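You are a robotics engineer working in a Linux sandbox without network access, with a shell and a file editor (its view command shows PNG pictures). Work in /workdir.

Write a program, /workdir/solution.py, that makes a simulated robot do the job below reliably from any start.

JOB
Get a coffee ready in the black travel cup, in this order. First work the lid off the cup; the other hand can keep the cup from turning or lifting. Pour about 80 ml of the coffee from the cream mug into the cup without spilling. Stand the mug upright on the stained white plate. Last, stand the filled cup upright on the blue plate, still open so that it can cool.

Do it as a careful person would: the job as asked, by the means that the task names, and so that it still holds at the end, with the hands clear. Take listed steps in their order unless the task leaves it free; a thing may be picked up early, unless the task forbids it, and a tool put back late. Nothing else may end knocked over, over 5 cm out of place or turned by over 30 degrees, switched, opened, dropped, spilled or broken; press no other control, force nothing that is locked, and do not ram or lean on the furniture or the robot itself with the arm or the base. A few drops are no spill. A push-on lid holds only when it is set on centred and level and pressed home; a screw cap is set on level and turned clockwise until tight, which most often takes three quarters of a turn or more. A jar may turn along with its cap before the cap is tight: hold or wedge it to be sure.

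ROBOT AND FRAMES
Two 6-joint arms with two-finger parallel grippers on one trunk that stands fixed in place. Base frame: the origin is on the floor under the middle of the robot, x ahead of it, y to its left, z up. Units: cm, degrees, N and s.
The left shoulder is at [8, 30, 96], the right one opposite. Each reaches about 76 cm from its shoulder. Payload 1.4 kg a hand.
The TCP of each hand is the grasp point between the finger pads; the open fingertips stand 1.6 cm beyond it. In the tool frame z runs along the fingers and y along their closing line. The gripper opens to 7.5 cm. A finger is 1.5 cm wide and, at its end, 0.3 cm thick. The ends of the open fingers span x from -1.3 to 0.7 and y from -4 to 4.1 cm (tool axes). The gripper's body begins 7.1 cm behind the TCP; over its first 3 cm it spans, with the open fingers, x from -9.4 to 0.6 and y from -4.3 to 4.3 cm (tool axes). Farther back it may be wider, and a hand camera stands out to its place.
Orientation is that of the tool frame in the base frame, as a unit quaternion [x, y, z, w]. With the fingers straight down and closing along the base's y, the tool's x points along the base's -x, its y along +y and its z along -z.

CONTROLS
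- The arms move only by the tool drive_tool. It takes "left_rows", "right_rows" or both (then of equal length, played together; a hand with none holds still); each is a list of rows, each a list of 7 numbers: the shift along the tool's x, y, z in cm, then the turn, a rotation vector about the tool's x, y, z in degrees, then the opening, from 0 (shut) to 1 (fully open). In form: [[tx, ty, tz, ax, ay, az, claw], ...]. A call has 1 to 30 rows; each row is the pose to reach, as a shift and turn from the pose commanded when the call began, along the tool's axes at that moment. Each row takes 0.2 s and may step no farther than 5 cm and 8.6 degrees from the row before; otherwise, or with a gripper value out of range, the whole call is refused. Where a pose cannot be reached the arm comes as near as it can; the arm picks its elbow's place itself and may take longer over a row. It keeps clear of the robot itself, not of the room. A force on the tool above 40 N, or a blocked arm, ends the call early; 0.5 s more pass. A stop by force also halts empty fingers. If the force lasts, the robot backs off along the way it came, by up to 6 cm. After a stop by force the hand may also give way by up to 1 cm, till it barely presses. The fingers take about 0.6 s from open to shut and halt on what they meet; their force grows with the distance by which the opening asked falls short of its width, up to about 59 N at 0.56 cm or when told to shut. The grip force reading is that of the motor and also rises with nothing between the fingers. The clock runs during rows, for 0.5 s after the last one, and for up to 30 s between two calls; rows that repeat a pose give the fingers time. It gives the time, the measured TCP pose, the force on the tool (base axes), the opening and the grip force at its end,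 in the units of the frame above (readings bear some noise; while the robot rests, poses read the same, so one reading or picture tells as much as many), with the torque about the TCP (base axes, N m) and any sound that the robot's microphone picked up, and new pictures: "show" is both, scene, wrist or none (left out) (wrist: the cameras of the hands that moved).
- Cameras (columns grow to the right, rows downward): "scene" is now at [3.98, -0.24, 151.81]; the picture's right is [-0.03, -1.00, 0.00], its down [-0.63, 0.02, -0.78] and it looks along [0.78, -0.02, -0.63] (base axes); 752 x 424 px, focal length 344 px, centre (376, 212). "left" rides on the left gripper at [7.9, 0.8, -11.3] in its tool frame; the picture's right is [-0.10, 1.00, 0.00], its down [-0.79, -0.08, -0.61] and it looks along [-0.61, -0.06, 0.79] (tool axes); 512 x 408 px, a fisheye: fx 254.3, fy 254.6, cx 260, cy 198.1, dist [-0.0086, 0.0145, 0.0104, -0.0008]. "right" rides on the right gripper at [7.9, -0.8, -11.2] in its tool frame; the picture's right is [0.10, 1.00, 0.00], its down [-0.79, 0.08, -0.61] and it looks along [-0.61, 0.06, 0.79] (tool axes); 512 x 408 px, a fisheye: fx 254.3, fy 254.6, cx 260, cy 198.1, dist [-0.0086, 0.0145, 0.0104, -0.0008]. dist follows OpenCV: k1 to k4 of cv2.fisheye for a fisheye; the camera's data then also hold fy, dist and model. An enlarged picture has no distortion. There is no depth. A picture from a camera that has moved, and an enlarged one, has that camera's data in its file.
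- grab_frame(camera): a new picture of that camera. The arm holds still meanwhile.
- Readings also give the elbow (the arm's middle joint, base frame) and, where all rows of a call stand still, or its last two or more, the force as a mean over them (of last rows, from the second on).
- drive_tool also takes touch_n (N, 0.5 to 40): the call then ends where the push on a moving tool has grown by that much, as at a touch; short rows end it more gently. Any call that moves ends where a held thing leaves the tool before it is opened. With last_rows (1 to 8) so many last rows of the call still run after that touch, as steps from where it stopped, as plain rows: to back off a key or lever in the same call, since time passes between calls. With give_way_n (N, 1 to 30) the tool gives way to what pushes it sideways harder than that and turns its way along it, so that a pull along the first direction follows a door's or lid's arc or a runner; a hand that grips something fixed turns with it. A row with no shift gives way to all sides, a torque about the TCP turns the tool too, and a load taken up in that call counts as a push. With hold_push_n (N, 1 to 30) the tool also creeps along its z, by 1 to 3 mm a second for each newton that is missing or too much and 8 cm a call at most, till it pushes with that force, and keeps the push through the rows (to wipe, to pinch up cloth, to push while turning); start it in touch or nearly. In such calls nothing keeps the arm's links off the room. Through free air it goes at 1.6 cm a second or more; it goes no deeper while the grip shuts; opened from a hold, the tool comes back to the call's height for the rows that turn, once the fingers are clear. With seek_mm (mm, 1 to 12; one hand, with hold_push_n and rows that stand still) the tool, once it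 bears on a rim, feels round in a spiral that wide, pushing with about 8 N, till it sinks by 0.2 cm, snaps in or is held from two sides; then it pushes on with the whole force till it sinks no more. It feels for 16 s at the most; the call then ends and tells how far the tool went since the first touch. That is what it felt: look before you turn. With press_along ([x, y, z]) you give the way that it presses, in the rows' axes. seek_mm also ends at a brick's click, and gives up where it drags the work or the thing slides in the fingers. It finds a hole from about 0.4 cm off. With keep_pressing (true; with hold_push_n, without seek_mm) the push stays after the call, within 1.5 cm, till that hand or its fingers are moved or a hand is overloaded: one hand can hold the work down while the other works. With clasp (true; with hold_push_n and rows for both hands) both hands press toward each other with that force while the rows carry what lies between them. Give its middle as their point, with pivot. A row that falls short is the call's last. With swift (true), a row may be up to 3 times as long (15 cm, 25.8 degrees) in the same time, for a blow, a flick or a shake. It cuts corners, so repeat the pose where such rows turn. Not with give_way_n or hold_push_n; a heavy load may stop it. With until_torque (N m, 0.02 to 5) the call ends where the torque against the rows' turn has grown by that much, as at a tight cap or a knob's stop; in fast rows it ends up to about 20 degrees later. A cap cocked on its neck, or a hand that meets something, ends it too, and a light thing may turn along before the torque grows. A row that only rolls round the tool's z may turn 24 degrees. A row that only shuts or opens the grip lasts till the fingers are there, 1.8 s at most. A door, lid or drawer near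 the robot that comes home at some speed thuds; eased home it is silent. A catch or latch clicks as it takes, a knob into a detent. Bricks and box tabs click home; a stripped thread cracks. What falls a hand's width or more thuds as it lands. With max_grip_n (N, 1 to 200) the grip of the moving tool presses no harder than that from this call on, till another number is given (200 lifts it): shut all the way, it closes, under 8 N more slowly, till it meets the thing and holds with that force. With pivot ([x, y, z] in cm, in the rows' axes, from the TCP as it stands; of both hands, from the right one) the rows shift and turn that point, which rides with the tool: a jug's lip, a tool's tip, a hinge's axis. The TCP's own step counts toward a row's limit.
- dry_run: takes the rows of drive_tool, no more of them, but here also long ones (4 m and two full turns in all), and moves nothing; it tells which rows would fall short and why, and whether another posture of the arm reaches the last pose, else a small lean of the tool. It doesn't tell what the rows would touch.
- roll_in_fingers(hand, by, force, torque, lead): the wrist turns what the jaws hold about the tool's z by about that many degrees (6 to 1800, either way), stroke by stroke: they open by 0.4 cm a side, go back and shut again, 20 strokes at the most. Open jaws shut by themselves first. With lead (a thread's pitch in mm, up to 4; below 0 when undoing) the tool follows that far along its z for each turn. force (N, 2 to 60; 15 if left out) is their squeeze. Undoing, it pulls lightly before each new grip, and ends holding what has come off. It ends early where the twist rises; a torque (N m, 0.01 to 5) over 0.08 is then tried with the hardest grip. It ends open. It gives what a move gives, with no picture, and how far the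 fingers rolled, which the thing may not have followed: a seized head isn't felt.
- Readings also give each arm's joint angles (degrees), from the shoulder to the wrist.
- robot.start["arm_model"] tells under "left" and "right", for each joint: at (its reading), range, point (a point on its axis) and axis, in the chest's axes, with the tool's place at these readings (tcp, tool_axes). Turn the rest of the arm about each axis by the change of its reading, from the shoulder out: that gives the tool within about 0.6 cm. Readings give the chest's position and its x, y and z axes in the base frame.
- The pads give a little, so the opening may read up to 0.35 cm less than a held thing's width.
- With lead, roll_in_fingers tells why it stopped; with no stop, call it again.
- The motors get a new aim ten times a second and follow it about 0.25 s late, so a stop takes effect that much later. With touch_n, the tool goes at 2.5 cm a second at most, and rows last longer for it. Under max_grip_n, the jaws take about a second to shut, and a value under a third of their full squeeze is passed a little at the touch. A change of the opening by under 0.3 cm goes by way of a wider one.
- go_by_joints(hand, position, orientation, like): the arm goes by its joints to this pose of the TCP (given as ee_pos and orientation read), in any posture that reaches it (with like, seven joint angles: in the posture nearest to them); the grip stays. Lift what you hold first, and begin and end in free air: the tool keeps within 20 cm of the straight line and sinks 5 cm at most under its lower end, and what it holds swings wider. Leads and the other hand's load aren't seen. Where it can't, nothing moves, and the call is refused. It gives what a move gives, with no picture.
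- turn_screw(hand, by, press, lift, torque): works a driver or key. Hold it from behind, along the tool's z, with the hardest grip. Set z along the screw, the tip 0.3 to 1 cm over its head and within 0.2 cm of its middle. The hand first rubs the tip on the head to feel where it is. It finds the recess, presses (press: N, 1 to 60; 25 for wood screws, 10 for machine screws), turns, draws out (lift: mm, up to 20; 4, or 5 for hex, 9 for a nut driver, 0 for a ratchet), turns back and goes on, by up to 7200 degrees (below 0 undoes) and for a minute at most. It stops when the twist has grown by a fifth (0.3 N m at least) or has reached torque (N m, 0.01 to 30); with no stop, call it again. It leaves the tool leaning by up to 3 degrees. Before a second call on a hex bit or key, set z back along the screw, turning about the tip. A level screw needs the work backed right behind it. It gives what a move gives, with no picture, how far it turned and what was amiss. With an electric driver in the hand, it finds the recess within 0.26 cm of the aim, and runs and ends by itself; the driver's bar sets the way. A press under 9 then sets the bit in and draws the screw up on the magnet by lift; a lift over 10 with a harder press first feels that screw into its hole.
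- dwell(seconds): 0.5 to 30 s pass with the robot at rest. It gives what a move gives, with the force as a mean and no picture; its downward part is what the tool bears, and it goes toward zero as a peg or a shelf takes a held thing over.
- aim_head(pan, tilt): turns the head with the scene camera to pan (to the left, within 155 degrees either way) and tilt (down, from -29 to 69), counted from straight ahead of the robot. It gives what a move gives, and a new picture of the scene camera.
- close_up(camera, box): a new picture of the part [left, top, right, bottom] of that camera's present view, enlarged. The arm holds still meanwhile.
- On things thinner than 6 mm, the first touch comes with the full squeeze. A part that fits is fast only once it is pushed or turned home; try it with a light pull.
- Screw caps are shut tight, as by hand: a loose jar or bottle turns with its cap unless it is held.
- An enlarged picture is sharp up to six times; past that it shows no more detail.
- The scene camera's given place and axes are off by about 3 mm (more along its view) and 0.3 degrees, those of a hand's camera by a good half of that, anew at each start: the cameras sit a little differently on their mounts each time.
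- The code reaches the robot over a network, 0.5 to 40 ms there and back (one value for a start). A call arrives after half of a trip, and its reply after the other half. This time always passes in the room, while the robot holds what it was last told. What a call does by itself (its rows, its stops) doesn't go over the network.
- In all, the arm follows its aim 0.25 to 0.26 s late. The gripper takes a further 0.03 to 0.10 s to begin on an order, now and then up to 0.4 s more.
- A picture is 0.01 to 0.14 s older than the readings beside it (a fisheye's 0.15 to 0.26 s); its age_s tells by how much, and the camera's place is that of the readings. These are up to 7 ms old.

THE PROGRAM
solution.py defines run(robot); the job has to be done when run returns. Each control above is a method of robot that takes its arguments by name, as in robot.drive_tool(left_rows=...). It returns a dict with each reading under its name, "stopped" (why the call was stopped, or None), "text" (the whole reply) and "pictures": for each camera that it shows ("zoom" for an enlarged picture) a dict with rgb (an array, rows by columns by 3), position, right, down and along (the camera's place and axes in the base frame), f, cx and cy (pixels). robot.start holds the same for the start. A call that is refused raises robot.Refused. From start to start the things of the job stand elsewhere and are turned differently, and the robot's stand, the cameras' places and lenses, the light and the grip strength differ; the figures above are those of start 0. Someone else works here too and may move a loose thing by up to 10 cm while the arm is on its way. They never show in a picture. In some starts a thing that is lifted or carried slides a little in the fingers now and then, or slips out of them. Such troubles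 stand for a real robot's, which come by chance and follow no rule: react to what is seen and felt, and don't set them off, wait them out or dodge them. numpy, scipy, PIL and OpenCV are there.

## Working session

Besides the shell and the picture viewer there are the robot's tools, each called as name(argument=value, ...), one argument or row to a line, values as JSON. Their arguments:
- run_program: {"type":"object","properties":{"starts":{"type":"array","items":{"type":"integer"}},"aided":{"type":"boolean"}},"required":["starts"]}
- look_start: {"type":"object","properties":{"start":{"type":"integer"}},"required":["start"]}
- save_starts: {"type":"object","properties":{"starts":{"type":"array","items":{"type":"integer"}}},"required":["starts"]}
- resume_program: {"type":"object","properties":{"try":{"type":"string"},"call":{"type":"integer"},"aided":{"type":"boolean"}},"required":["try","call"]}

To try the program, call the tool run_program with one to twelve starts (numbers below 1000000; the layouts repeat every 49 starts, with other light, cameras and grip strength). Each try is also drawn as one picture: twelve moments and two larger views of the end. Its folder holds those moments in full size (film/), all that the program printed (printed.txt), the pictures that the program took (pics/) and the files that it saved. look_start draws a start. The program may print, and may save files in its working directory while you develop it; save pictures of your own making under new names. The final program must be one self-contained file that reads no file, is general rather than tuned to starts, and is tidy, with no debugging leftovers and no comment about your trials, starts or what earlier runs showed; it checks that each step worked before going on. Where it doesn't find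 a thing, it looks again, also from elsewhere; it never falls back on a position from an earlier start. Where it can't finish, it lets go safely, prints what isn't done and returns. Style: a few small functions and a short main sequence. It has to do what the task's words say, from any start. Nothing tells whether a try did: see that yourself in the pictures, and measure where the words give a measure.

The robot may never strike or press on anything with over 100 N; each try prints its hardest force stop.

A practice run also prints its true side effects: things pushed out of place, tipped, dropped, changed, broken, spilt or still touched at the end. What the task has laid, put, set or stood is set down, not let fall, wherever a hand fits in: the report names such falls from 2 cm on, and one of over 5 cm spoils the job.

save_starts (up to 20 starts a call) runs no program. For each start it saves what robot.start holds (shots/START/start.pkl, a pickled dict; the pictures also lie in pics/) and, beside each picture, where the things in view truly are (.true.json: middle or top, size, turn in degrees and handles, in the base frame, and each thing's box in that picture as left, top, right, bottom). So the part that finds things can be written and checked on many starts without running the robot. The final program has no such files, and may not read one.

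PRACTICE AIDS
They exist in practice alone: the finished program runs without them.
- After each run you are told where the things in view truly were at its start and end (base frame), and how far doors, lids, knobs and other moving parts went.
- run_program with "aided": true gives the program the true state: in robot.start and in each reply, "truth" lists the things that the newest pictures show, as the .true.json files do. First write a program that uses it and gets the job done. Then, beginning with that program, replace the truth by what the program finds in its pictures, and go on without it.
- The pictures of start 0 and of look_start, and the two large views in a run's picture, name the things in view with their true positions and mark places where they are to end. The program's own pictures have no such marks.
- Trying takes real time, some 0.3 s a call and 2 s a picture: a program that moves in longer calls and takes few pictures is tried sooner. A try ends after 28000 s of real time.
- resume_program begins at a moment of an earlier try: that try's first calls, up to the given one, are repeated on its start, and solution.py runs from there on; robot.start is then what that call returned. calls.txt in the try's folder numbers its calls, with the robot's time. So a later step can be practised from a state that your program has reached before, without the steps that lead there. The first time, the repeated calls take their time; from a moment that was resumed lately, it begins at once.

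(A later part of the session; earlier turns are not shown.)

```bash
cd /workdir && cat src/1_geometry.py src/2_vision.py
```

```text
"""Open the travel cup, pour 80 ml of coffee into it, and stand mug and cup on their plates.

Lengths are in cm and angles in degrees. A pose is a 4 x 4 matrix in the base frame. A thing's
own frame lies in the middle of its foot with z up; the mug's x points along its handle.
"""
from collections import Counter, namedtuple
from itertools import product
from operator import itemgetter

import cv2
import numpy as np
from numpy.linalg import inv, norm
from scipy.optimize import least_squares
from scipy.spatial.transform import Rotation

PORTION = 80.0  # ml
ENOUGH = 73.0  # ml; with less the cup is topped up
WEIR = 90.0  # ml a second over the mug's lip when the coffee stands 1 cm above it
COUNTER = 91.4  # height of the worktop
PLATE_WELL = 0.7  # height of a plate's middle over the worktop
FREE_DEPTH = 28  # behind this much of the worktop the kitchen's other things begin
CUP_TAPER = 0.145  # growth of the cup's width with height
MUG_BORE, MUG_MOUTH, MUG_FLOOR, MUG_TOP = 3.41, 3.52, 0.68, 9.5
MUG_LIP = np.array([0, 3.7, MUG_TOP])


class Setback(Exception):
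    """A step did not work out and has to be tried afresh."""


# ---------------------------------------------------------------- poses

def unit(v):
    return v / (norm(v, axis=-1, keepdims=True) + 1e-12)


def shift(x=0.0, y=0.0, z=0.0):
    pose = np.eye(4)
    pose[:3, 3] = x, y, z
    return pose


def spin(x=0.0, y=0.0, z=0.0):
    pose = np.eye(4)
    pose[:3, :3] = cv2.Rodrigues(np.radians([x, y, z]))[0]
    return pose


def about(point, turn):
    return shift(*point) @ spin(*turn) @ shift(*-point)


def turn_of(pose):
    return Rotation.from_matrix(pose[:3, :3]).as_rotvec(degrees=True)


def tilt_of(pose):
    return np.degrees(np.arccos(np.clip(pose[2, 2], -1, 1)))


def yaw_of(pose):
    return np.degrees(np.arctan2(pose[1, 0], pose[0, 0]))


def wrap(angle):
    return (angle + 180) % 360 - 180


def apply(pose, points):
    return np.asarray(points) @ pose[:3, :3].T + pose[:3, 3]


def standing(x, y, yaw=0.0, height=0.0):
    return shift(x, y, COUNTER + height) @ spin(z=yaw)


def apart(a, b):
    return norm(a[:2, 3] - b[:2, 3])


def line(a, b, step, turn, least=1):
    """Poses that lead from a to b in steps of at most this length and angle."""
    move, twist = b[:3, 3] - a[:3, 3], turn_of(inv(a) @ b)
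    count = max(least, int(np.ceil(max(norm(move) / step, norm(twist) / turn) - 1e-6)))
    return [shift(*move * t) @ a @ spin(*twist * t) for t in np.arange(1, count + 1) / count]


HOVER, LID_SEAT, PAD = shift(z=2.3), shift(z=8.9), shift(-0.3, 0, 0.7)


# ---------------------------------------------------------------- outlines in pictures

# profile: (radius, height) round the axis. colour: lightness, yellowness and redness beside the worktop's.
# tint: the worth of a step in these at the outline. shade: that of a step in lightness of either sign.
Shape = namedtuple('Shape', 'profile colour tint shade')
BLACK = (-1.05, -0.05, 0.01), (-3.0, 4.0, 0), 0
SHUT_CUP = Shape([(0, 0), (2.37, 0), (2.53, 0.2), (3.16, 8.9), (3.54, 8.9), (3.56, 10.3), (0, 10.3)], *BLACK)
OPEN_CUP = Shape([(0, 0), (2.37, 0), (2.53, 0.2), (3.25, 10.0), (0, 10.0)], *BLACK)
LID = Shape([(0, 0), (3.54, 0), (3.56, 1.4), (0, 1.4)], *BLACK)
MUG = Shape([(0, 0), (3.25, 0), (3.72, 0.35), (3.84, 1.0), (3.97, 9.3), (3.86, MUG_TOP), (3.63, MUG_TOP),
             (MUG_MOUTH, 9.3), (MUG_BORE, MUG_FLOOR), (0, MUG_FLOOR)], (-0.12, 0.15, 0.04), (0, 22.0, 0), 8)
HANDLE = [(4.4, 0, 7.9), (5.4, 0, 8.1), (6.35, 0, 7.75), (7.0, 0, 6.9), (7.2, 0, 5.7), (6.8, 0, 4.2), (5.75, 0, 2.85),
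          (4.4, 0, 2.0)]
HANDLE_HALF = np.array([0.47, 0.7, 0.47])
PLATE = [(0, 0), (6, 0), (9.9, 1.8), (9.9, 2.0), (0, 2.0)]
WHITE_PLATE = Shape(PLATE, (0, 0, 0.04), (5.0, -10.0, 0), 10)
BLUE_PLATE = Shape(PLATE, (-0.65, -0.37, -0.18), (-1.0, -4.0, -3.0), 0)

# posts: (x, radius, height) of the cylinders that a standing thing fills. balls: (x, y, z, radius) of
# those that a carried thing fills. weight: in N.
Thing = namedtuple('Thing', 'shapes posts balls weight')
THINGS = {
    'blue plate': Thing([BLUE_PLATE], [(0, 10, 2)], np.zeros((0, 4)), 0),
    'white plate': Thing([WHITE_PLATE], [(0, 10, 2)], np.zeros((0, 4)), 0),
    'cup': Thing([SHUT_CUP, OPEN_CUP], [(0, 3.6, 10.3)], np.array([(0, 0, 2.7, 2.9), (0, 0, 7.5, 3.7)]), 1.2),
    'mug': Thing([MUG], [(0, 4, MUG_TOP), (6.2, 1.6, 8.5)],
                 np.array([(0, 0, 4, 4.3), (0, 0, 7, 4.3), (5.8, 0, 5.5, 2)]), 4.5),
    'lid': Thing([LID], [(0, 3.6, 1.4)], np.array([(0, 0, 3, 3.8)]), 0.2),
}


def middle(shape, pose):
    return apply(pose, [0, 0, np.max(shape.profile, 0)[1] / 2])


def project(pic, points):
    d = np.asarray(points, float) - pic['position']
    x, y, z = d @ pic['right'], d @ pic['down'], d @ pic['along']
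    if pic.get('model') == 'fisheye':
        r = np.hypot(x, y) + 1e-9
        angle = np.arctan2(r, z)
        scale = angle * np.polyval([*pic['dist'][::-1], 1], angle ** 2) / r
    else:
        scale = 1 / np.maximum(z, 0.1)
    return np.stack([pic['cx'] + pic['f'] * x * scale, pic['cy'] + pic.get('fy', pic['f']) * y * scale], -1)


def in_view(pic, uv):
    return ((uv > 3) & (uv < np.array(pic['rgb'].shape[1::-1]) - 3)).all(-1)


def colour_image(pic):
    """The picture's lightness, yellowness and redness, relative to the pale surfaces in view."""
    if 'colours' not in pic:
        r, g, b = cv2.split(np.log(cv2.GaussianBlur(np.float32(pic['rgb']), (0, 0), 0.8) + 30))
        image = np.dstack([(r + g) / 2, cv2.GaussianBlur(g - b, (0, 0), 1), cv2.GaussianBlur(r - g, (0, 0), 1)])
        some = image[::4, ::4].reshape(-1, 3)
        pic['colours'] = image - np.median(some[some[:, 0] >= np.median(some[:, 0])], 0)
    return pic['colours']


def colours(pic, uv):
    flat = np.float32(uv - 0.5).reshape(len(uv), -1, 2)
    found = cv2.remap(colour_image(pic), flat[..., 0], flat[..., 1], cv2.INTER_LINEAR, borderMode=cv2.BORDER_REPLICATE)
    return found.reshape(*uv.shape[:-1], 3)


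def contrast(shape, step):
    return step @ shape.tint + shape.shade * np.abs(step[..., 0])


def contour(shape, eye, gap):
    """Points and normals where the sight from the eye grazes a round thing, in the thing's frame."""
    profile = np.array(shape.profile, float)
    far, along = np.hypot(*eye[:2]), np.diff(profile, axis=0)
    normal = unit(along[:, ::-1] * [1, -1])
    rows = []
    for k, ((r, z), (nr, nz)) in enumerate(zip(profile, normal)):
        graze = (r - nz * (eye[2] - z) / nr) / far if nr > 1e-6 else 2
        count = int(norm(along[k]) / gap) if abs(graze) < 1 else 0
        rows += [(*(profile[k] + along[k] * (i + 0.5) / count), sign * np.arccos(graze), nr, nz)
                 for i in range(count) for sign in (-1, 1)]
        if k and normal[k - 1, 0] * nz > normal[k - 1, 1] * nr:
            angles = np.arange(-np.pi, np.pi, gap / r)
            facing = np.c_[far * np.cos(angles) - r, np.full(len(angles), eye[2] - z)] @ normal[k - 1:k + 1].T
            rows += [(r, z, a, *unit(np.abs(f[::-1]) @ normal[k - 1:k + 1]))
                     for a, f in zip(angles, facing) if f[0] * f[1] < 0]
    r, z, angle, nr, nz = np.array(rows).T
    c, s = np.cos(angle + np.arctan2(eye[1], eye[0])), np.sin(angle + np.arctan2(eye[1], eye[0]))
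    points, normals = np.c_[r * c, r * s, z], np.c_[nr * c, nr * s, nz]
    sight = points[:, None] + unit(eye - points)[:, None] * np.arange(0 if shape.shade else -6, 8, 0.3)[:, None]
    outside = profile[1:profile[:, 1].argmax() + 1]
    wall = np.interp(sight[..., 2], outside[:, 1], outside[:, 0], 0, 0) * (sight[..., 2] < outside[-1, 1] - 0.2)
    free = (np.hypot(sight[..., 0], sight[..., 1]) > wall - 0.05).all(1)
    return points[free], normals[free]


def hidden(pic, points, balls):
    """Which points have one of the balls (x, y, z, radius) between them and the camera."""
    sight, centres = points - pic['position'], balls[:, :3] - pic['position']
    depth = unit(sight) @ centres.T
    met = (centres ** 2).sum(1) - depth ** 2 < balls[:, 3] ** 2
    return (met & (depth > 3) & (depth < norm(sight, axis=-1)[..., None])).any(-1)


def outline(pic, shape, pose, balls=None, gap=0.3):
    """The visible outline: its points in the room, their pixels and the outward pixel normals."""
    points, normals = contour(shape, apply(inv(pose), pic['position']), gap)
    points, normals = apply(pose, points), normals @ pose[:3, :3].T
    uv = project(pic, points)
    tangent = project(pic, points + 0.01 * unit(np.cross(normals, points - pic['position']))) - uv
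    keep = np.ones(len(uv), bool) if balls is None else in_view(pic, uv) & ~hidden(pic, points, balls)
    return points[keep], uv[keep], unit(tangent[keep, ::-1] * [-1, 1])


def edge_offsets(pic, shape, uv, out, reach):
    """How far outward the thing's edge lies from each outline pixel, and how clear it is."""
    steps = np.arange(-reach - 1.5, reach + 1.6, 0.5)
    across = colours(pic, uv[:, None] + out[:, None] * steps[:, None])
    strength, steps = np.maximum(contrast(shape, across[:, :-6] - across[:, 6:]), 1e-6), steps[3:-3]
    peak = strength >= np.maximum(np.roll(strength, 1, 1), np.roll(strength, -1, 1))
    best = (np.tanh(strength) * peak * np.exp(-0.7 * (steps / reach) ** 2)).argmax(1)[:, None]
    clear = np.take_along_axis(strength, best, 1)
    weight = np.maximum(strength - 0.6 * clear, 0) * (np.abs(np.arange(len(steps)) - best) <= 3)
    return (weight * steps).sum(1) / weight.sum(1), np.tanh(clear[:, 0])


def slide(pic, shape, pose, balls, span):
    """Swing the pose round the camera, by up to span pixels, to where its outline meets most edges."""
    _, uv, out = outline(pic, shape, pose, balls, 0.45)
    if not len(uv):
        return pose
    moves = np.array(list(product(np.arange(-span, span + 1, 3.0), repeat=2)))
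    at = uv + moves[:, None]
    score = np.tanh(contrast(shape, colours(pic, at - 2.5 * out) - colours(pic, at + 2.5 * out))).mean(1)
    eye, axes, centre = pic['position'], np.array([pic['right'], pic['down']]), middle(shape, pose)
    rate = project(pic, centre + np.cross(np.radians(axes), centre - eye)) - project(pic, centre)
    return about(eye, np.linalg.solve(rate.T, moves[score.argmax()]) @ axes) @ pose


def refine(pic, shape, pose, balls, expected, spread):
    """Fit the outline to the edges. spread: how far x, y, z and the tilt may lie from the expected pose.

    Returns the pose and the share of the visible outline that lies on a clear edge.
    """
    prior = 1 / np.r_[spread[:3], np.radians([spread[3]] * 3)]
    for reach in (8, 6, 4, 3, 3):
        points, uv, out = outline(pic, shape, pose, balls)
        if len(uv) < 25:
            return pose, 0.0
        offset, clear = edge_offsets(pic, shape, uv, out, reach)
        rate = np.stack([((project(pic, points + 0.01 * e) - uv) * out).sum(1) * 100 for e in np.eye(3)], 1)
        jacobian = np.c_[rate, np.cross(points - pose[:3, 3], rate)]
        away = np.r_[pose[:3, 3] - expected[:3, 3], np.radians(turn_of(pose @ inv(expected)))]
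        step = np.zeros(6)
        for scale in reach / np.array([1, 2, 3, 4, 4]):
            weight = 0.4 * clear / np.sqrt(1 + ((offset - jacobian @ step) / scale) ** 4)
            step = np.linalg.lstsq(np.vstack([jacobian * weight[:, None], np.diag(prior)]),
                                   np.r_[offset * weight, -prior * away], rcond=None)[0]
        pose = shift(*step[:3]) @ about(pose[:3, 3], np.degrees(step[3:])) @ pose
    return pose, np.mean((np.abs(offset - jacobian @ step) < 1.5) & (clear > 0.3))


def fit(pic, shape, guess, balls, span, spread=(1, 1, 0.5, 0.3), farther=0.0):
    start = shift(*farther * (middle(shape, guess) - pic['position'])) @ guess
    return refine(pic, shape, slide(pic, shape, start, balls, span), balls, guess, spread)


def worktop_edge(pic):
    """The x of the worktop's front, which shows as the farthest step from dark cabinets to pale."""
    x, y = np.meshgrid(np.arange(20, 66, 0.25), np.arange(-40, 40), indexing='ij')
    light = np.median(colours(pic, project(pic, np.dstack([x, y, 0 * x + COUNTER - 3.8])))[..., 0], 1)
    dark = np.flatnonzero(light < -0.75)
    if not len(dark):
        raise Setback("the worktop's edge is not in sight")
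    return x[dark[-1], 0]


def likeness(pic, shape, pose):
    """The share of what lies inside the outline that has the thing's colour."""
    uv = outline(pic, shape, pose)[1]
    inner = np.vstack([uv.mean(0) + (uv - uv.mean(0)) * k for k in (0.6, 0.8)])
    return np.mean(norm((colours(pic, inner) - shape.colour) / [0.55, 0.08, 0.07], axis=1) < 1)


def scan(pic, shape, edge, balls):
    """The places on the worktop where a thing of this shape may stand, the likeliest first."""
    moves = np.array(list(product(np.arange(-4, 4, 0.4), np.arange(-4, 4, 0.4), [0])))
    found, places = [], []
    for x, y in product(edge + np.arange(5, FREE_DEPTH + 10, 8), range(-56, 57, 8)):
        points, _, out = outline(pic, shape, standing(x, y), None, 0.15 * np.max(shape.profile, 0)[0])
        uv, free = project(pic, points + moves[:, None]), ~hidden(pic, points + moves[:, None], balls)
        edges = np.tanh(contrast(shape, colours(pic, uv - 1.7 * out) - colours(pic, uv + 1.7 * out)) / 2)
        score = (edges * free).sum(1) / np.maximum(free.sum(1), 0.6 * len(points))
        pose = shift(*moves[score.argmax()]) @ standing(x, y)
        found.append((score.max() * likeness(pic, shape, pose), pose))
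    for score, pose in sorted(found, key=lambda hit: -hit[0]):
        if score > 0.1 and all(apart(pose, other) > 5 for other in places):
            places.append(pose)
    return places[:4]


def handle_edges(pic, mug, balls):
    """How clearly the picture shows the pale top and the two sides of the handle of a mug in this pose."""
    bow = np.linspace(0, len(HANDLE) - 1, 40)
    bow = np.stack([np.interp(bow, range(len(HANDLE)), c) for c in np.transpose(HANDLE)], 1)
    sight = unit(apply(inv(mug), pic['position']) - bow)
    across = unit(np.cross(np.gradient(bow, axis=0), sight))
    sides = []
    for out in (across, -across):
        points = bow + unit(out * HANDLE_HALF) * HANDLE_HALF
        ray = points[:, None] + sight[:, None] * np.arange(0, 14, 0.3)[:, None]
        free = ((norm(ray[..., :2], axis=-1) > 4.2) | (ray[..., 2] > MUG_TOP + 0.2)).all(1)
        free &= ~hidden(pic, apply(mug, points), balls)
        uv = project(pic, apply(mug, points[:, None] + out[:, None] * np.arange(-0.25, 0.26, 0.05)[:, None]))
        seen = colours(pic, uv)
        step = seen[:, :-4] - seen[:, 4:]
        clear = np.tanh(np.maximum(contrast(MUG, step), 10 * np.abs(step[..., 0])).max(1))
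        sides.append((clear - 0.45) @ free / np.sqrt(free.sum() + 1) - free.mean())
    rim, top = colours(pic, project(pic, apply(mug, [(3.75, 0, MUG_TOP), (6.2, 0, 8.3)])))[:, 0]
    return min(sides) - 5 * np.clip(rim - top - 0.12, 0, 0.4)


def with_handle(pic, mug, balls, misses):
    """The mug's pose, turned to where its handle shows. Poses in which the fingers have missed it count for less."""
    def score(pose):
        doubt = sum(apart(pose @ shift(7), miss @ shift(7)) < 2.5 for miss in misses)
        return handle_edges(pic, pose, balls) - 0.6 * doubt

    return max((mug @ spin(z=yaw) for yaw in np.arange(-180, 180, 1.5)), key=score)


def camera_shift(pic, hand, width):
    """How far along the tool's y a hand's camera sits off its given place, by the fingers' edges, or None."""
    back, offsets = np.linspace(0.5, 3, 12), []
    for sign in (1, -1):
        edge = np.c_[-0.6 - 0.9 * back, np.full(12, sign * width / 2), 1.6 - back]
        uv = project(pic, apply(hand, edge))
        inward = project(pic, apply(hand, edge - [0, sign, 0])) - uv
        offset, clear = edge_offsets(pic, LID, uv, unit(inward), 12)
        if np.median(clear) < 0.8:
            return None
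        offsets.append(np.median((offset / norm(inward, axis=1))[clear > 0.7]))
    return (offsets[0] - offsets[1]) / 2 if abs(sum(offsets)) < 0.35 else None


def patch(dark, mouth):
    """The connected part of the dark pixels that lies most within the mug's mouth."""
    dark = cv2.morphologyEx(np.uint8(dark), cv2.MORPH_OPEN, np.ones((5, 5)))
    count, labels = cv2.connectedComponents(dark)
    inside = np.bincount(labels.ravel(), np.where(mouth, 1.0, -0.5).ravel() * dark.ravel(), count)
    if inside.max() < 1000:
        raise Setback('the coffee in the mug is not in sight')
    return labels == inside.argmax()


def coffee_edge(pic, mug):
    """Sight lines to the outline of the coffee in a tilted mug. It is darker still than the shaded floor."""
    light = colour_image(pic)[..., 0]
    ring = [(4.4 * np.cos(a), 4.4 * np.sin(a), MUG_TOP) for a in np.linspace(0, 2 * np.pi, 30)]
    mouth = cv2.fillPoly(np.zeros(light.shape, np.uint8), [np.int32(project(pic, apply(mug, ring)))], 1)
    dark = patch(light < -1.15, mouth)
    coffee = patch(light < max(np.median(light[dark]) + 0.15, -1.4), mouth)
    coffee = cv2.dilate(np.uint8(coffee), np.ones((5, 5))) & dark
    cv2.fillConvexPoly(coffee, cv2.convexHull(cv2.findNonZero(coffee)), 1)
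    edge = cv2.findContours(coffee, cv2.RETR_EXTERNAL, cv2.CHAIN_APPROX_NONE)[0][0]
    uv = (edge[::4, 0] + 0.5 - [pic['cx'], pic['cy']]) / pic['f']
    return pic['along'] + uv @ [pic['right'], pic['down']]


def gauge(pic, expected):
    """The pose of the tilted mug and the millilitres in it.

    The coffee's outline is made by the near rim, by the wall and by the floor, which fixes both.
    """
    rays, eye = coffee_edge(pic, expected), pic['position']

    def pose(x):
        return shift(*x[:3]) @ expected @ shift(z=5) @ spin(*x[3:5]) @ shift(z=-5)

    def misfit(x, scale):
        mug = pose(x)
        mouth = eye + rays * ((apply(mug, [0, 0, MUG_TOP - 0.1]) - eye) @ mug[:3, 2] / (rays @ mug[:3, 2:3]))
        mouth, level = apply(inv(mug), [mouth, eye + rays * (mug[2, 3] + x[5] - eye[2]) / rays[:, 2:]])
        outside = np.max([np.hypot(*mouth.T[:2]) - MUG_MOUTH, np.hypot(*level.T[:2]) - MUG_BORE,
                          MUG_FLOOR - level[:, 2]], 0)
        return np.r_[0.4 * np.arcsinh(outside / scale), x[:3] / 1.5, x[3:5] / 5]

    rough = [least_squares(misfit, [0, 0, 0, tilt, 0, level], args=[0.3]).x for tilt in (-5, 5) for level in (1, 3)]
    best = min((least_squares(misfit, x, args=[0.04]) for x in rough), key=lambda found: found.cost)
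    if np.median(np.abs(best.fun)) > 0.4:
        raise Setback('the coffee in the mug cannot be made out')
    return pose(best.x), mug_volume(tilt_of(pose(best.x)), best.x[5])


# ---------------------------------------------------------------- coffee

def mug_volume(tilt, level):
    """Millilitres in the tilted mug when the coffee stands this high over the middle of its foot."""
    z = np.arange(MUG_FLOOR - 0.16, MUG_TOP, 0.1)
    wet = np.subtract.outer(level, z * np.cos(np.radians(tilt))) / (MUG_BORE * np.sin(np.radians(tilt)))
    wet = np.clip(wet, -1, 1)
    return 0.1 * MUG_BORE ** 2 * (np.arccos(-wet) + wet * np.sqrt(1 - wet ** 2)).sum(-1)


def lip_height(tilt):
    return MUG_TOP * np.cos(np.radians(tilt)) - MUG_MOUTH * np.sin(np.radians(tilt))


def remainder(volume, tilts):
    """What stays in the mug after these rows of tilts. The lip works as a round weir."""
    heads = np.linspace(0, 2.5, 11)
    for tilt in np.interp(np.arange(0, len(tilts) - 1, 0.25), range(len(tilts)), tilts):
        volume -= 0.05 * WEIR * np.interp(volume, mug_volume(tilt, lip_height(tilt) + heads), heads) ** 2
    return volume


def stroke(ready, volume, portion):
    """Rows of tilts that pour the portion. They are brisk, since a thin stream runs down the mug's side."""
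    rises = [np.linspace(ready, peak, 1 + int(np.ceil((peak - ready) / 7.8))) for peak in np.arange(ready + 5, 92, 0.5)]
    return min((np.r_[rise, rise[::-1]] for rise in rises), key=lambda t: abs(volume - remainder(volume, t) - portion))
```

```bash
cd /workdir && cat src/3_arms.py src/4_plans.py
```

```text
# ---------------------------------------------------------------- arms

AXES = np.eye(3)[[2, 1, 1, 1, 2, 0]]
LINKS = [shift(2), shift(z=26.4) @ spin(y=-103.76), shift(25.22) @ spin(y=13.76), shift(7.4), shift(),
         spin(y=90) @ shift(4.44, 0, 16.6)]
LOWEST, HIGHEST = np.array([(-120, 120), (-70, 110), (26, 172), (-87.5, 87.5), (-86, 86), (-117.5, 117.5)]).T
STIFFNESS = np.radians([8000, 8000, 8000, 1000, 1000, 1000])  # N cm a degree
FRICTION = np.array([0.2, 0.55, 0.45, 0.4, 0.35, 0.3])  # degrees by which a moving joint trails its aim
SINKING = np.array([0, 1, 1, 1, 0, 0])  # the way in which a load turns each joint
PALM = np.array([(x, y, -8.6, 2.8) for x in (-2, -7) for y in (-2.3, 2.3)] + [
    (-4.4, 0, -13, 3.8), (-4.4, 0, -18, 4.5), (2.5, 0, -10, 1.6), (5.5, 0, -11, 1.6), (8.7, 0, -12.3, 2.1)])
HAND = np.vstack([PALM, [(x, sign * y, z, r) for sign in (-1, 1) for x, y, z, r in
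                         [(-1.5, 4.2, -1.8, 1.4), (-1.4, 5.6, -5.8, 2), (-5.5, 5.6, -5.8, 2)]]])


def chain(side, q):
    """The frames of the six joints, and last that of the tool."""
    frames = [shift(6, 30 * side, 96)]
    for axis, angle, link in zip(AXES, q, LINKS):
        frames.append(frames[-1] @ spin(*axis * angle) @ link)
    return np.array(frames)


def joints(side, poses):
    """The joint angles for one tool pose or an array of them."""
    x, y, z, _ = np.moveaxis(poses @ inv(LINKS[-1])[:, 3] - [6, 30 * side, 96, 0], -1, 0)
    pan, rows = np.arctan2(y, x), np.moveaxis(poses, (-2, -1), (0, 1))
    ahead, across = rows[0] * np.cos(pan) + rows[1] * np.sin(pan), rows[1] * np.cos(pan) - rows[0] * np.sin(pan)
    pitch = np.arctan2(-rows[2, 2], ahead[2])
    out, up = np.hypot(x, y) - 2 - 7.4 * np.cos(pitch), z + 7.4 * np.sin(pitch)
    bend = np.arccos(np.clip((out ** 2 + up ** 2 - 26.4 ** 2 - 25.22 ** 2) / (2 * 26.4 * 25.22), -1, 0.962))
    lean = np.arctan2(out, up) - np.arctan2(25.22 * np.sin(bend), 26.4 + 25.22 * np.cos(bend))
    q = pan, lean, bend, pitch - lean - bend, np.arcsin(np.clip(across[2], -1, 1)), np.arctan2(*across[:2])
    return np.degrees(np.stack(q, -1)) + [0, 0, 13.76, 76.24, 0, 0]


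def balls_at(pose, balls):
    return np.c_[apply(pose, balls[:, :3]), balls[:, 3]]


def raised(side, q):
    """The posture with shoulder and elbow lifted until the hand passes over all that stands on the worktop."""
    for angle in np.arange(0, 40, 0.5):
        high = np.clip(q - angle * np.array([0, 1, np.interp(q[2], (90, 140), (0, 1)), 0, 0, 0]), LOWEST, HIGHEST)
        if (balls_at(chain(side, high)[-1], HAND) @ [0, 0, 1, -1]).min() > COUNTER + 16:
            break
    return high


def paced(side, start, goals):
    """The goals with more between them where elbow or wrist is nearly straight: there the hand strays when hurried."""
    poses = np.array([start, *goals])
    strain = 1 / np.maximum(np.sin(np.radians(joints(side, poses)[:, [2, 4]] + [-13.76, 90])), 0.25)
    counts = 1 + np.int32(np.abs(np.diff(strain, axis=0)).max(1) / 0.1)
    return [pose for a, b, count in zip(poses, poses[1:], counts) for pose in line(a, b, np.inf, np.inf, count)]


class Arm:
    """goal: where the tool is meant to be. aim: what the soft joints are told in order to get it there.

    The two differ by the sag under the weight in the hand, by a push against friction and by a trim.
    """

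    def __init__(self, rig, name, side):
        self.rig, self.name, self.side = rig, name, side
        self.claw, self.weight, self.weight_at, self.droop = 1.0, 0.0, np.zeros(3), 0.0
        self.move = self.grasp = self.load = self.way_out = None
        self.camera_shifts = []
        self.regain()

    @property
    def pose(self):
        turn = Rotation.from_quat(self.rig.now[self.name + '_orientation']).as_rotvec(degrees=True)
        return shift(*self.rig.now[self.name + '_ee_pos']) @ spin(*turn)

    @property
    def width(self):
        return self.rig.now[self.name + '_gripper_width']

    @property
    def holding(self):
        return self.move is not None and self.move.hold.widths[0] < self.width < self.move.hold.widths[1]

    @property
    def carried(self):
        return self.goal @ inv(self.grasp)

    @property
    def laden(self):
        return self.weight > 3

    @property
    def sag(self):
        """How much lower than it is meant to the load may hang."""
        return self.droop / 6 + 0.5 * self.laden

    @property
    def lag(self):
        return joints(self.side, self.goal) - joints(self.side, self.pose)

    def regain(self):
        """Reckon afresh from where the tool has come to rest."""
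        self.goal, self.weight = self.pose, self.weight * self.holding
        self.trim, self.push = np.zeros(6), SINKING * self.laden
        self.aim = self.aim_for(self.goal)

    def body(self):
        """Balls that fill the arm, the hand and the fingers."""
        fingers = [(-0.2 - 0.4 * back, sign * (self.width / 2 + 0.2 + 0.24 * back), 1.4 - back, 0.45 + 0.25 * back)
                   for back in np.arange(0, 7.5, 0.6) for sign in (-1, 1)]
        bends = chain(self.side, joints(self.side, self.pose))[1:5, :3, 3]
        links = np.linspace(bends[:-1], bends[1:], 6, endpoint=False).reshape(-1, 3)
        return np.vstack([balls_at(self.pose, np.vstack([PALM, fingers])), np.c_[links, np.full(len(links), 5)]])

    def aim_for(self, goal, trim=0.0):
        """Take this pose as the goal and add this to the trim. Returns the aim that leads there."""
        q = joints(self.side, goal)
        self.push = np.clip(self.push + 10 * (q - joints(self.side, self.goal) + trim), -1, 1)
        self.goal, self.trim = goal, self.trim + trim
        frames = chain(self.side, q)[:6]
        axes = np.einsum('kij,kj->ki', frames[:, :3, :3], AXES)
        sag = self.weight * np.cross(axes, apply(goal, self.weight_at) - frames[:, :3, 3])[:, 2] / STIFFNESS
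        q += sag + self.trim + self.push * FRICTION * (1 + self.weight / 10)
        return chain(self.side, np.clip(q, LOWEST, HIGHEST))[-1]

    def rows(self, aims):
        moves, self.aim = inv(self.aim) @ np.array(aims), aims[-1]
        return {self.name + '_rows': [np.r_[move[:3, 3], turn_of(move), self.claw].tolist() for move in moves]}

    def follow(self, goals, weight=None, brisk=False):
        """Pass through the goals, one a row, while the weight that the arm allows for changes to the given one.

        An arm that ends far below its aim counts as blocked and is let sink, so a heavy load is left resting on the
        joints' friction. If it sinks all the same, the work goes on from there.
        """
        goals, aims = goals if brisk else paced(self.side, self.goal, goals), [self.aim]
        weights = np.linspace(self.weight, self.weight if weight is None else weight, len(goals) + 1)
        for goal, self.weight in zip(goals, weights[1:]):
            aims += line(aims[-1], self.aim_for(goal), 4.8, 8.5)
        if self.laden:
            self.push = SINKING
            aims += [aims[-1]] + [self.aim_for(self.goal)] * 3
        try:
            for k in range(1, len(aims), 30):
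                self.rig.drive(**self.rows(aims[k:k + 30]))
        except Setback as stop:
            if not (self.laden and 'blocked' in str(stop) and apart(self.pose, goals[-1]) < 4):
                raise

    def glide(self, goal, step=1.2, weight=None):
        self.follow(line(self.goal, goal, step, 4 * step, 1 if weight is None else 5), weight)

    def settle(self, tolerance=0.12):
        """Trim the aim until the tool reads its goal."""
        for _ in range(4):
            if np.abs((inv(self.goal) @ self.pose)[:3, 3] / [2, 1, 2]).max() < tolerance:
                return
            self.rig.drive(**self.rows([self.aim_for(self.goal, np.clip(0.8 * self.lag, -1.2, 1.2))] * 2))

    def relax(self):
        """Stop pushing: take the place where the tool is as its goal."""
        self.trim = np.zeros(6)
        self.glide(self.pose)

    def swing(self, *postures):
        self.trim, path = np.zeros(6), [joints(self.side, self.goal)]
        for q in postures:
            count = 2 + int(np.abs(q - path[-1]) @ [1.3, 1.3, 1, 1, 1, 1] / 5.8)
            path += list(np.linspace(path[-1], q, count)[1:])
        self.follow([chain(self.side, q)[-1] for q in path[1:]])

    def fly(self, q):
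        """Take the empty hand up and across until it hovers over this posture."""
        self.swing(*[raised(self.side, p) for p in np.linspace(joints(self.side, self.goal), q, 7)])

    def park(self):
        """Take the hand out of the view. How far it rests from its goal there corrects the reckoning of the aim."""
        q = np.array([45 * self.side, -12, 92, 75, 0, 0])
        if self.goal[2, 3] < COUNTER:
            self.glide(shift(z=COUNTER + 10 - self.goal[2, 3]) @ self.goal, 2.5)
        if np.abs(joints(self.side, self.goal) - q).max() > 5:
            self.fly(q)
            self.rig.call('dwell', seconds=0.5)
            self.aim = chain(self.side, joints(self.side, self.aim) - self.lag)[-1]

    def grip(self, claw, force=200):
        self.claw = claw
        self.rig.drive(**self.rows([self.aim] * 3), max_grip_n=force)


# ---------------------------------------------------------------- plans

LEFT, RIGHT = 1, -1
AROUND = range(-180, 180, 10)


def approaches(place, start, headings, dips, pad=shift()):
    """Ways to a grasp in the thing's frame, each as three tool poses: standing off, half way in, gripping.

    place: where the pads grip, and start: where they come from, both as (ahead, left, up) of the heading.
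    """
    return np.array([[spin(z=heading) @ shift(*place + np.multiply(start, t)) @ spin(y=90 + dip) @ pad
                      for t in (1, 0.5, 0)] for dip in dips for heading in headings])


def pinches(start, dips):
    """Approaches to the mug's rim, clear of its handle."""
    ways = np.vstack([approaches((0.15, y, min(9.9 - 0.025 * dip, 9.3)), start, AROUND, [dip])
                      for dip in dips for y in (-3.55, 3.55)])
    return ways[ways[:, 2, 0, 3] < 2]


# claw: the opening on the way in. force: of the grip, in N. widths: what the grip reads when it is right.
Hold = namedtuple('Hold', 'side claw force widths ways')
BY_WAIST = Hold(RIGHT, 1, 45, (5.2, 6.5), np.vstack([
    approaches((-0.2, 0, z), (-7, 0, 1.7), range(68, 118, 2), [dip], spin(z=180))
    for z, dip in ((4.7, 42), (5.1, 38), (4.4, 46), (4.9, 46), (5.4, 42), (5.3, 46))]))
BY_LID = Hold(LEFT, 1, 45, (6.6, 7.3),
              approaches((-0.4, 0, 9.8), (-6.5, 0, 0), range(-110, -25, 5), (25, 30, 20, 35, 15)))
BY_TOP = Hold(RIGHT, 1, 40, (5.5, 7.3), np.vstack([
    approaches((0, 0, 9.8), (-6.5, 0, 1), AROUND, [dip], shift(1.8 + 0.8 * deep, 0, 0.8 + deep))
    for dip, deep in ((40, 1.7), (35, 1.4), (45, 1.7), (30, 0.9), (25, 0.3), (20, 0), (15, 0))]))
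BY_HANDLE = Hold(LEFT, 0.7, 200, (0.9, 2.1), np.vstack([
    approaches((-out, 0, z), (-5.5, 0, 1.5), [180], [dip])
    for out, z, dip in ((7.5, 3.8, 38), (7.5, 3.9, 43), (7.7, 4.2, 34), (8.0, 5.0, 30), (8.1, 5.4, 27))]))
BY_RIM = Hold(LEFT, 0.45, 200, (0.25, 1.6), pinches((-2, 0, 6), (50, 45, 55, 40, 35, 30, 25)))
BY_FAR_RIM = BY_RIM._replace(ways=pinches((-4, 0, 4.5), (21, 17)))
POUR_YAWS = np.arange(95, 141, 5)
DETOURS = sorted((np.hypot(x, y) / 6 + z, x, y, z) for x, y, z in product(*[range(-18, 19, 6)] * 2, (0, 4, 11)))

# way: the approach in the room. start: the thing's pose once the fingers have shut. end: where it is to go.
Move = namedtuple('Move', 'name hold way start end')


def tipped(cup, yaw, tilt, near=0.0):
    """The pose of the mug when it is tipped toward the cup: beside it, or with near = 1 over its mouth."""
    short = (1 - near) * np.interp(tilt, (0, 40), (8.5, 6.2)) + near * 1.7
    above = np.interp(tilt, (0, 35, 45, 55, 68, 80, 95), (1.8, 3.8, 3.3, 2.6, 2.1, 1.7, 1.5))
    lip = shift(*cup[:3, 3]) @ spin(z=yaw + max(0, 42 - tilt)) @ shift(0, -short, 10 + above)
    return lip @ spin(x=-tilt) @ shift(*-MUG_LIP)


def turned(poses, yaws):
    return (np.reshape(poses, (-1, 1, 4, 4)) @ [spin(z=yaw) for yaw in yaws]).reshape(-1, 4, 4)


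def less(scores, cost):
    return scores / (1 + cost)


class Room:
    """The worktop's front edge and the poses of the things on it."""

    def __init__(self, edge, poses):
        self.edge, self.poses = edge, poses

    def without(self, *names):
        return Room(self.edge, {name: pose for name, pose in self.poses.items() if name not in names})

    def having(self, **poses):
        return Room(self.edge, {**self.poses, **poses})

    def to_plate(self, pose):
        return min((apart(pose, plate) for name, plate in self.poses.items() if 'plate' in name), default=np.inf)

    def resting(self, name, pose):
        """The pose of a thing that stands upright at this place, on the worktop or on a plate."""
        height = PLATE_WELL * (self.without(name).to_plate(pose) < 8)
        return standing(*pose[:2, 3], yaw_of(pose) if name == 'mug' else 0, height)

    def over_rims(self, pose, sag):
        """The pose of a carried thing, raised if it is near a plate."""
        height = np.interp(self.to_plate(pose), (15.5, 22), (4.1 + sag, 0))
        return shift(z=max(0, COUNTER + height - pose[2, 3])) @ pose

    def gap(self, poses, balls, worktop=True):
        """How far the balls stay from everything, for each of the poses that they ride on."""
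        x, y, z = np.moveaxis(np.float32(poses[..., :3, :3] @ balls[:, :3].T + poses[..., :3, 3:]), -2, 0)
        gap = np.hypot(np.maximum(self.edge + FREE_DEPTH + 6 - x, 0), np.maximum(z - COUNTER - 8, 0))
        if worktop:
            gap = np.minimum(gap, 0.4 + np.hypot(np.maximum(self.edge - 1 - x, 0), np.maximum(z - COUNTER, 0)))
        for name, pose in self.poses.items():
            for out, radius, height in THINGS[name].posts:
                px, py, top = apply(pose, [out, 0, height])
                beside = np.hypot(x - px, y - py) - radius
                gap = np.minimum(gap, np.hypot(np.maximum(beside, 0), np.maximum(z - top, 0)))
        return (gap - balls[:, 3]).min(-1)

    def ease(self, side, ways):
        """1 for a way of tool poses with plenty of reach and room, falling to 0 and below for one without."""
        q = joints(side, ways)
        slack, bend = np.minimum(q - LOWEST, HIGHEST - q).min(-1), (q[..., 2] - 30) / 34
        space = np.interp(self.gap(ways, HAND), (-1, 0.6, 1.4, 3), (-1, 0, 0.15, 1))
        return np.min([(slack - 2) / 12, bend * abs(bend), space], (0, -1))

    def spots(self, name, ys, yaws=(0,), margin=2):
        """Free places for a thing on the front part of the worktop."""
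        xs = self.edge + np.arange(THINGS[name].posts[0][1] + 1.5, FREE_DEPTH - 5, 2)
        spots = turned([standing(x, y) for x in xs for y in ys], yaws)
        return spots[self.without(name).gap(spots, THINGS[name].balls, False) > margin]

    def route(self, side, name, grasp, start, end, sag=0.0):
        """The least risky poses of a held thing from start to end, or None, and their risk.

        A detour adds a little to the risk; more is added by height and by the hand's passing close to anything.
        """
        room, middle, best = self.without(name), line(start, end, np.inf, np.inf, 2)[0], (np.inf, None)
        for risk, x, y, z in DETOURS:
            if risk >= best[0] or x < min(0, self.edge + 4 - middle[0, 3]):
                continue
            path = [start]
            for corner in (shift(z=z) @ start, shift(x, y, z) @ middle, shift(z=z) @ end, end):
                path += line(path[-1], corner, 2, 5, 0)
            path = np.array([room.over_rims(pose, sag) for pose in path])
            gaps = room.gap(path, THINGS[name].balls, False)
            limit = min(0, room.ease(side, path[[0, -1]] @ grasp) - 0.1)
            if room.ease(side, path @ grasp) > limit and gaps.min() > min(1.5, gaps[0] - 0.2, gaps[-1] - 0.2):
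                best = min(best, (risk + 15 * np.exp(-room.gap(path @ grasp, HAND).min()), path), key=itemgetter(0))
        return best

    def grasps(self, name, hold):
        """The workable grasps of a thing with their ease. A handle that is gripped askew swings into line."""
        found, by_handle = [], hold.ways is BY_HANDLE.ways
        for skew in range(-32, 33, 8) if by_handle else [0]:
            start = self.poses[name] @ shift(6.8) @ spin(z=skew) @ shift(-6.8)
            cost = (skew / 10) ** 2 + by_handle * np.arange(len(hold.ways)) ** 2 / 10
            ease = less(self.without(name).ease(hold.side, start @ hold.ways), cost)
            if not skew or self.without(name).gap(start, THINGS[name].balls, False) > 1:
                found += [(e, Move(name, hold, start @ way, start, None)) for e, way in zip(ease, hold.ways) if e > 0]
        return found

    def easiest(self, name, hold):
        grasps = self.grasps(name, hold)
        if not grasps:
            raise Setback(f'the {name} is out of reach')
        return max(grasps, key=lambda grasp: grasp[0])[1]

    def best_end(self, grasps, ends, worth=1.0):
        """The best move from one of the grasps to one of the end poses, or None."""
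        options = []
        for ease, move in grasps if len(ends) else []:
            out, _, grasp = inv(move.start) @ move.way
            turn = np.arccos(np.clip(ends[:, :3, 0] @ move.start[:3, 0], -1, 1))
            scores = self.without(move.name).ease(move.hold.side, ends[:, None] @ [out, HOVER @ grasp, grasp])
            scores = less(np.minimum(scores, ease) * worth, turn / 15)
            options.append((scores.max(), move._replace(end=ends[scores.argmax()]), grasp))
        best = 0, None
        for score, move, grasp in sorted(options, key=itemgetter(0), reverse=True)[:8]:
            if score > 1.25 * best[0]:
                risk, _ = self.route(move.hold.side, move.name, grasp, HOVER @ move.start, HOVER @ move.end)
                best = max(best, (less(score, risk / 5), move), key=itemgetter(0))
        return best[1]

    def transfer(self, name, holds, ends, worth=1.0):
        move = self.best_end([grasp for hold in holds for grasp in self.grasps(name, hold)], ends, worth)
        turn = abs(yaw_of(inv(move.start) @ move.end)) if move and name == 'mug' else 0
        return move if move and (apart(move.start, move.end) > 2.4 or turn > 15) else None


def on_plate(room, plate):
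    """Poses in which a thing stands on this plate, with their worth: its middle is best."""
    places = [shift(-short, 0, PLATE_WELL) @ room.poses[plate] for short in (0, 1.8)]
    return turned(places, AROUND), np.repeat([1, 0.15], len(AROUND))


def opening_ease(room, cups):
    """For each place of the cup, the ease of each pair of a hold on its waist and a grasp of its lid."""
    hold, pull = (room.without('cup').ease(by.side, cups[:, None, None] @ by.ways) for by in (BY_WAIST, BY_LID))
    between = np.degrees(np.arccos(np.clip(-BY_WAIST.ways[:, 0, :3, 1] @ BY_LID.ways[:, 0, :3, 1].T, -1, 1)))
    knuckles = BY_WAIST.ways[:, 2, 2] @ [0, 0, -5.5, 1]
    fingers = (between - 141) / 16 - np.maximum(knuckles - 8.4, 0)[:, None]
    return np.minimum(np.minimum(hold[:, :, None], pull[:, None]), fingers)


def pouring_ease(room, cups, grasp=BY_HANDLE.ways[0, 2]):
    """For each place of the cup, the ease of pouring from each side. The head has to see into the mug."""
    ways = np.array([[tipped(shift(), yaw, tilt) @ grasp for tilt in (0, 35, 55, 75, 92)] for yaw in POUR_YAWS])
    aside = np.abs(POUR_YAWS - 108 - np.degrees(np.arctan2(cups[:, 1, 3:], cups[:, 0, 3:] - 4)))
    ease = room.without('mug', 'cup').ease(LEFT, cups[:, None, None] @ ways)
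    return less(np.minimum(ease, (27 - aside) / 8), aside / 100)


def working_ease(room, cups, shut):
    """How well each place of the cup serves for what is still to be done with it."""
    ease = pouring_ease(room, cups).max(1)
    return np.minimum(ease, opening_ease(room, cups).max((1, 2))) if shut else ease


def stations(room, shut):
    """Places to work on the cup, with their worth: its own, unless others are clearly better."""
    cup = room.poses['cup'][None]
    own = working_ease(room, cup, shut)
    if own[0] < 0.5:
        spots = room.spots('cup', np.arange(-24, 12, 1.5))
        worth = less(working_ease(room, spots, shut), norm((spots - cup)[:, :2, 3], axis=1) / 200)
        better = worth > max(1.6 * own[0], 0)
        if better.any():
            return spots[better], worth[better]
    return cup[own > 0], own[own > 0]


def mug_move(room, shut):
    """A move that leaves the mug out of the way, with its handle toward the left hand."""
    cups, worth = stations(room.without('mug'), shut)
    if not len(cups):
        return None
    cup = cups[worth.argmax()]
    later, spots = room.having(cup=cup).without('mug'), room.spots('mug', range(-4, 36, 3), range(110, 200, 15))
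    askew = turned(spots, (-12, 0, 12))[:, None] @ BY_HANDLE.ways[0]
    worth = np.minimum(np.maximum(later.ease(LEFT, askew), -0.5).reshape(-1, 3).mean(1),
                       (later.gap(spots, THINGS['mug'].balls, False) - 2) / 2)
    spots, worth = spots[worth > 0], worth[worth > 0]
    if shut:
        worth = worth * [opening_ease(later.having(mug=spot), cup[None]).max() for spot in spots]
    worth = less(worth, norm(spots[:, :2, 3] - room.poses['mug'][:2, 3], axis=1) / 150)
    return room.transfer('mug', [BY_HANDLE, BY_RIM], spots[worth > 0], worth[worth > 0])


def mug_turn(room):
    """A move of either hand that brings the mug's handle part of the way toward the left hand."""
    def awkward(mug):
        return abs(wrap(yaw_of(mug) - 155)) + 12 * max(apart(mug, shift(8, 30)) - 56, 0)

    spots = room.spots('mug', range(-4, 36, 4), range(-180, 180, 20))
    gain = awkward(room.poses['mug']) - np.array([awkward(spot) for spot in spots])
    worth = np.clip(gain / 150, 0, 1) * np.clip(room.without('mug').gap(spots, THINGS['mug'].balls, False) / 6, 0, 1)
    holds = [hold._replace(side=side) for hold in (BY_HANDLE, BY_RIM) for side in (LEFT, RIGHT)]
    ends = spots[gain > 25], worth[gain > 25]
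    return room.transfer('mug', holds, *ends) or room.transfer('mug', [BY_FAR_RIM], *ends)


def preparation(room, shut):
    """A move that makes the cup easier to open and to fill, or None."""
    cups, worth = stations(room, shut)
    handy = max((ease for ease, _ in room.grasps('mug', BY_HANDLE)), default=0)
    hindered = worth.max(initial=0) < 0.4 * stations(room.without('mug'), shut)[1].max(initial=0)
    move = mug_move(room, shut) if handy < 0.25 or hindered else None
    if not move and handy < 0.06:
        move = mug_turn(room)
    if not move and len(cups) and apart(cups[0], room.poses['cup']):
        ends = turned(cups, range(-40, 41, 20))
        move = room.transfer('cup', [BY_TOP], ends, np.repeat(worth, 5)) or mug_move(room, shut)
    return move


def lid_room(room, spots):
    """1 for places where the lid is well out of the way of all that follows, falling to 0 for those where it is not."""
    cup, mug, white, blue = itemgetter('cup', 'mug', 'white plate', 'blue plate')(room.poses)
    beside = tipped(cup, POUR_YAWS[pouring_ease(room, cup[None]).argmax()], 0)
    lanes = np.vstack([np.linspace(a, b, 16) for a, b in ((beside, mug), (beside, white), (cup, blue))])
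    aside = norm(spots[:, None, :2, 3] - lanes[:, :2, 3], axis=-1)
    to_handle, depth = room.easiest('mug', BY_HANDLE).way, spots[:, 0, 3] - room.edge
    to_hand = np.array([Room(np.inf, {'lid': spot}).gap(to_handle, HAND).min() for spot in spots])
    space = np.min([room.gap(spots, THINGS['lid'].balls, False), 2 * (depth - 3), 2 * (FREE_DEPTH - 6 - depth),
                    2 * aside[:, 0] - 17, 3 * to_hand - 5], 0)
    return np.clip(space / 5, 0, 1) * np.interp(aside.min(1), (5, 9), (0.1, 1))


def lid_place(room, grasp):
    """A pose in which the lid can be laid on the worktop. It may lean, so that the hand's camera stays clear."""
    heading = yaw_of(grasp @ spin(y=-90))
    spots = room.spots('lid', np.arange(-24, room.poses['white plate'][1, 3] + 18, 1.5), range(-70, 31, 20), 1)
    leans = np.array([0, 8, 16, 24, 32])
    ends = spots[:, None] @ [shift(z=3.55 * np.sin(np.radians(a))) @ spin(y=a) @ spin(z=-heading) for a in leans]
    ease = room.ease(LEFT, np.stack([ends, HOVER @ ends, shift(-5, 0, 4) @ ends], 2) @ grasp)
    far = norm(spots[:, :2, 3] - room.poses['cup'][:2, 3], axis=1)
    scores = less(np.maximum(ease, 0) * lid_room(room, spots)[:, None], (leans / 35) ** 2 + (far[:, None] / 28) ** 2)
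    if not scores.size or scores.max() <= 0:
        raise Setback('there is no free place for the lid')
    return ends[np.unravel_index(scores.argmax(), scores.shape)]
```

```bash
cd /workdir && cat src/6_rig.py; cat dev/build.sh
```

```text
# ---------------------------------------------------------------- the robot

class Rig:
    """The robot with its latest readings and what it knows of the room."""

    def __init__(self, robot):
        self.robot, self.now = robot, dict(robot.start)
        self.arms = {LEFT: Arm(self, 'left', LEFT), RIGHT: Arm(self, 'right', RIGHT)}
        self.room, self.wide = Room(None, {}), None
        self.shapes = {name: thing.shapes[0] for name, thing in THINGS.items()}
        self.volumes, self.misses, self.doubted = [], [], {}

    @property
    def shut(self):
        return self.shapes['cup'] is SHUT_CUP

    @property
    def poured(self):
        return self.volumes[0] - self.volumes[-1] if self.volumes else 0.0

    def call(self, control, **arguments):
        try:
            reply = getattr(self.robot, control)(**arguments)
        except self.robot.Refused as refusal:
            raise Setback(refusal) from refusal
        self.now.update(reply)
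        return reply

    def drive(self, **arguments):
        reply = self.call('drive_tool', **arguments)
        if reply['stopped']:
            self.call('dwell', seconds=1.5)
            for arm in self.arms.values():
                if arm.name + '_rows' in arguments:
                    arm.regain()
            raise Setback(reply['stopped'])
        return reply

    def zoom(self, point, half):
        """An enlarged picture of the scene that reaches this far above and below the point."""
        size = np.array(self.wide['rgb'].shape[1::-1])
        reach = size / size[1] * half * self.wide['f'] / ((point - self.wide['position']) @ self.wide['along'])
        middle = np.clip(project(self.wide, point), reach, size - reach)
        box = np.r_[middle - reach, middle + reach].round().astype(int).tolist()
        return self.call('close_up', camera='scene', box=box)['pictures']['zoom']

    def portrait(self, name, pose):
        return self.zoom(middle(self.shapes[name], pose), max(9, THINGS[name].posts[0][1] + 2))

    def covers(self, name):
        """Balls that fill whatever may hide this thing."""
        poses = {arm.move.name: arm.carried for arm in self.arms.values() if arm.move}
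        poses.update(self.room.without('lid').poses)
        things = [balls_at(pose, THINGS[other].balls) for other, pose in poses.items() if other != name]
        return np.vstack([arm.body() for arm in self.arms.values()] + things)

    def match(self, name, guess):
        """Look closely whether the thing stands about here, and if so note its place."""
        guess, balls = self.room.resting(name, guess), self.covers(name)
        pic = self.portrait(name, guess)
        shapes = [self.shapes[name]] if self.volumes else THINGS[name].shapes
        pose, share, shape = max(((*fit(pic, shape, guess, balls, 36), shape) for shape in shapes), key=itemgetter(1))
        if share > 0.43:
            pose = with_handle(pic, pose, balls, self.misses) if name == 'mug' else pose
            self.room.poses[name], self.shapes[name] = self.room.resting(name, pose), shape
        return share > 0.43

    def find(self, name):
        if name in self.room.poses and self.match(name, self.room.poses[name]):
            return True
        places = scan(self.wide, self.shapes[name], self.room.edge, self.covers(name))
        return any(self.match(name, place) for place in places)

    def survey(self):
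        """Take the arms out of the view and find everything, turning the head if need be."""
        for arm in self.arms.values():
            arm.park()
        missing = [name for name in THINGS if name != 'lid']
        for pan, tilt in (0, 46), (22, 44), (-22, 44), (0, 58):
            self.wide = self.call('aim_head', pan=pan, tilt=tilt)['pictures']['scene']
            self.room.edge = self.room.edge or worktop_edge(self.wide)
            missing = [name for name in missing if not self.find(name)]
            if not missing:
                return self.shut or self.find('lid')
        raise Setback(f'the {missing[0]} is not in sight')

    def confirm(self, *names):
        """Make sure that these things still stand where they stood, as far as that can be told past the arms."""
        for name in names:
            shape, known, balls = self.shapes[name], self.room.poses[name], self.covers(name)
            points = outline(self.wide, shape, known)[0]
            wrongly_doubted = name in self.doubted and apart(self.doubted[name], known) < 0.8
            if hidden(self.wide, points, balls).mean() < 0.55 and not wrongly_doubted:
                pic = self.portrait(name, known)
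                pose, share = fit(pic, shape, known, balls, 9)
                if share < 0.36 or norm(np.cross((pose - known)[:3, 3], unit(known[:3, 3] - pic['position']))) > 1:
                    self.doubted[name] = known
                    raise Setback(f'the {name} is no longer where it was')

    def hand_picture(self, arm):
        """A picture of the hand's camera, once the arm has come to rest, with the camera's place corrected."""
        self.call('dwell', seconds=1)
        pic = self.call('grab_frame', camera=arm.name)['pictures'][arm.name]
        offset = camera_shift(pic, arm.pose, arm.width) if arm.claw else None
        arm.camera_shifts += [] if offset is None else [offset]
        pic['position'] = pic['position'] + arm.pose[:3, 1] * np.median(arm.camera_shifts or [0])
        return pic

    def sight(self, pic, name, expected):
        """A standing thing's pose by a hand's camera, and so with the same error as the arm's readings, or None."""
        shape, balls = self.shapes[name], self.covers(name)
        fits = [fit(pic, shape, expected, balls, span, (2, 2, 2, 5), farther)
                for span, farther in [(9, 0), *product([45], (-0.12, -0.06, 0, 0.06, 0.12))]]
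        pose, share = max(fits, key=lambda f: f[1] - 0.02 * norm(middle(shape, f[0]) - middle(shape, expected)))
        return pose if share > 0.45 else None

    def hang(self, pic, arm):
        """The pose in the tool's frame of what the hand holds, by its camera, or None. It may have slid or swung."""
        shape, balls = self.shapes[arm.move.name], self.covers(arm.move.name)
        guesses = [arm.pose @ PAD @ spin(y=angle) @ inv(PAD) @ arm.load @ shift(z=-drop)
                   for drop in (0, 1.5, 3, 4.5) for angle in ((0, 10, 20, 30, 40) if shape is MUG else [0])]
        fits = [fit(pic, shape, guess, balls, 12, (1, 0.7, 1, 5)) for guess in guesses]
        pose, share = max(fits, key=lambda f: f[1] - 0.004 * abs(turn_of(inv(arm.pose) @ f[0] @ inv(arm.load))[1]))
        return inv(arm.pose) @ pose if share > 0.55 else None


#!/bin/bash
cd /workdir
cat src/[1-9]*.py > solution.py
[ "$1" = final ] || cat dev/hooks.py >> solution.py
[ "$1" = nopeek ] && echo "PEEK = False" >> solution.py
python -m py_compile solution.py && wc -l solution.py
```

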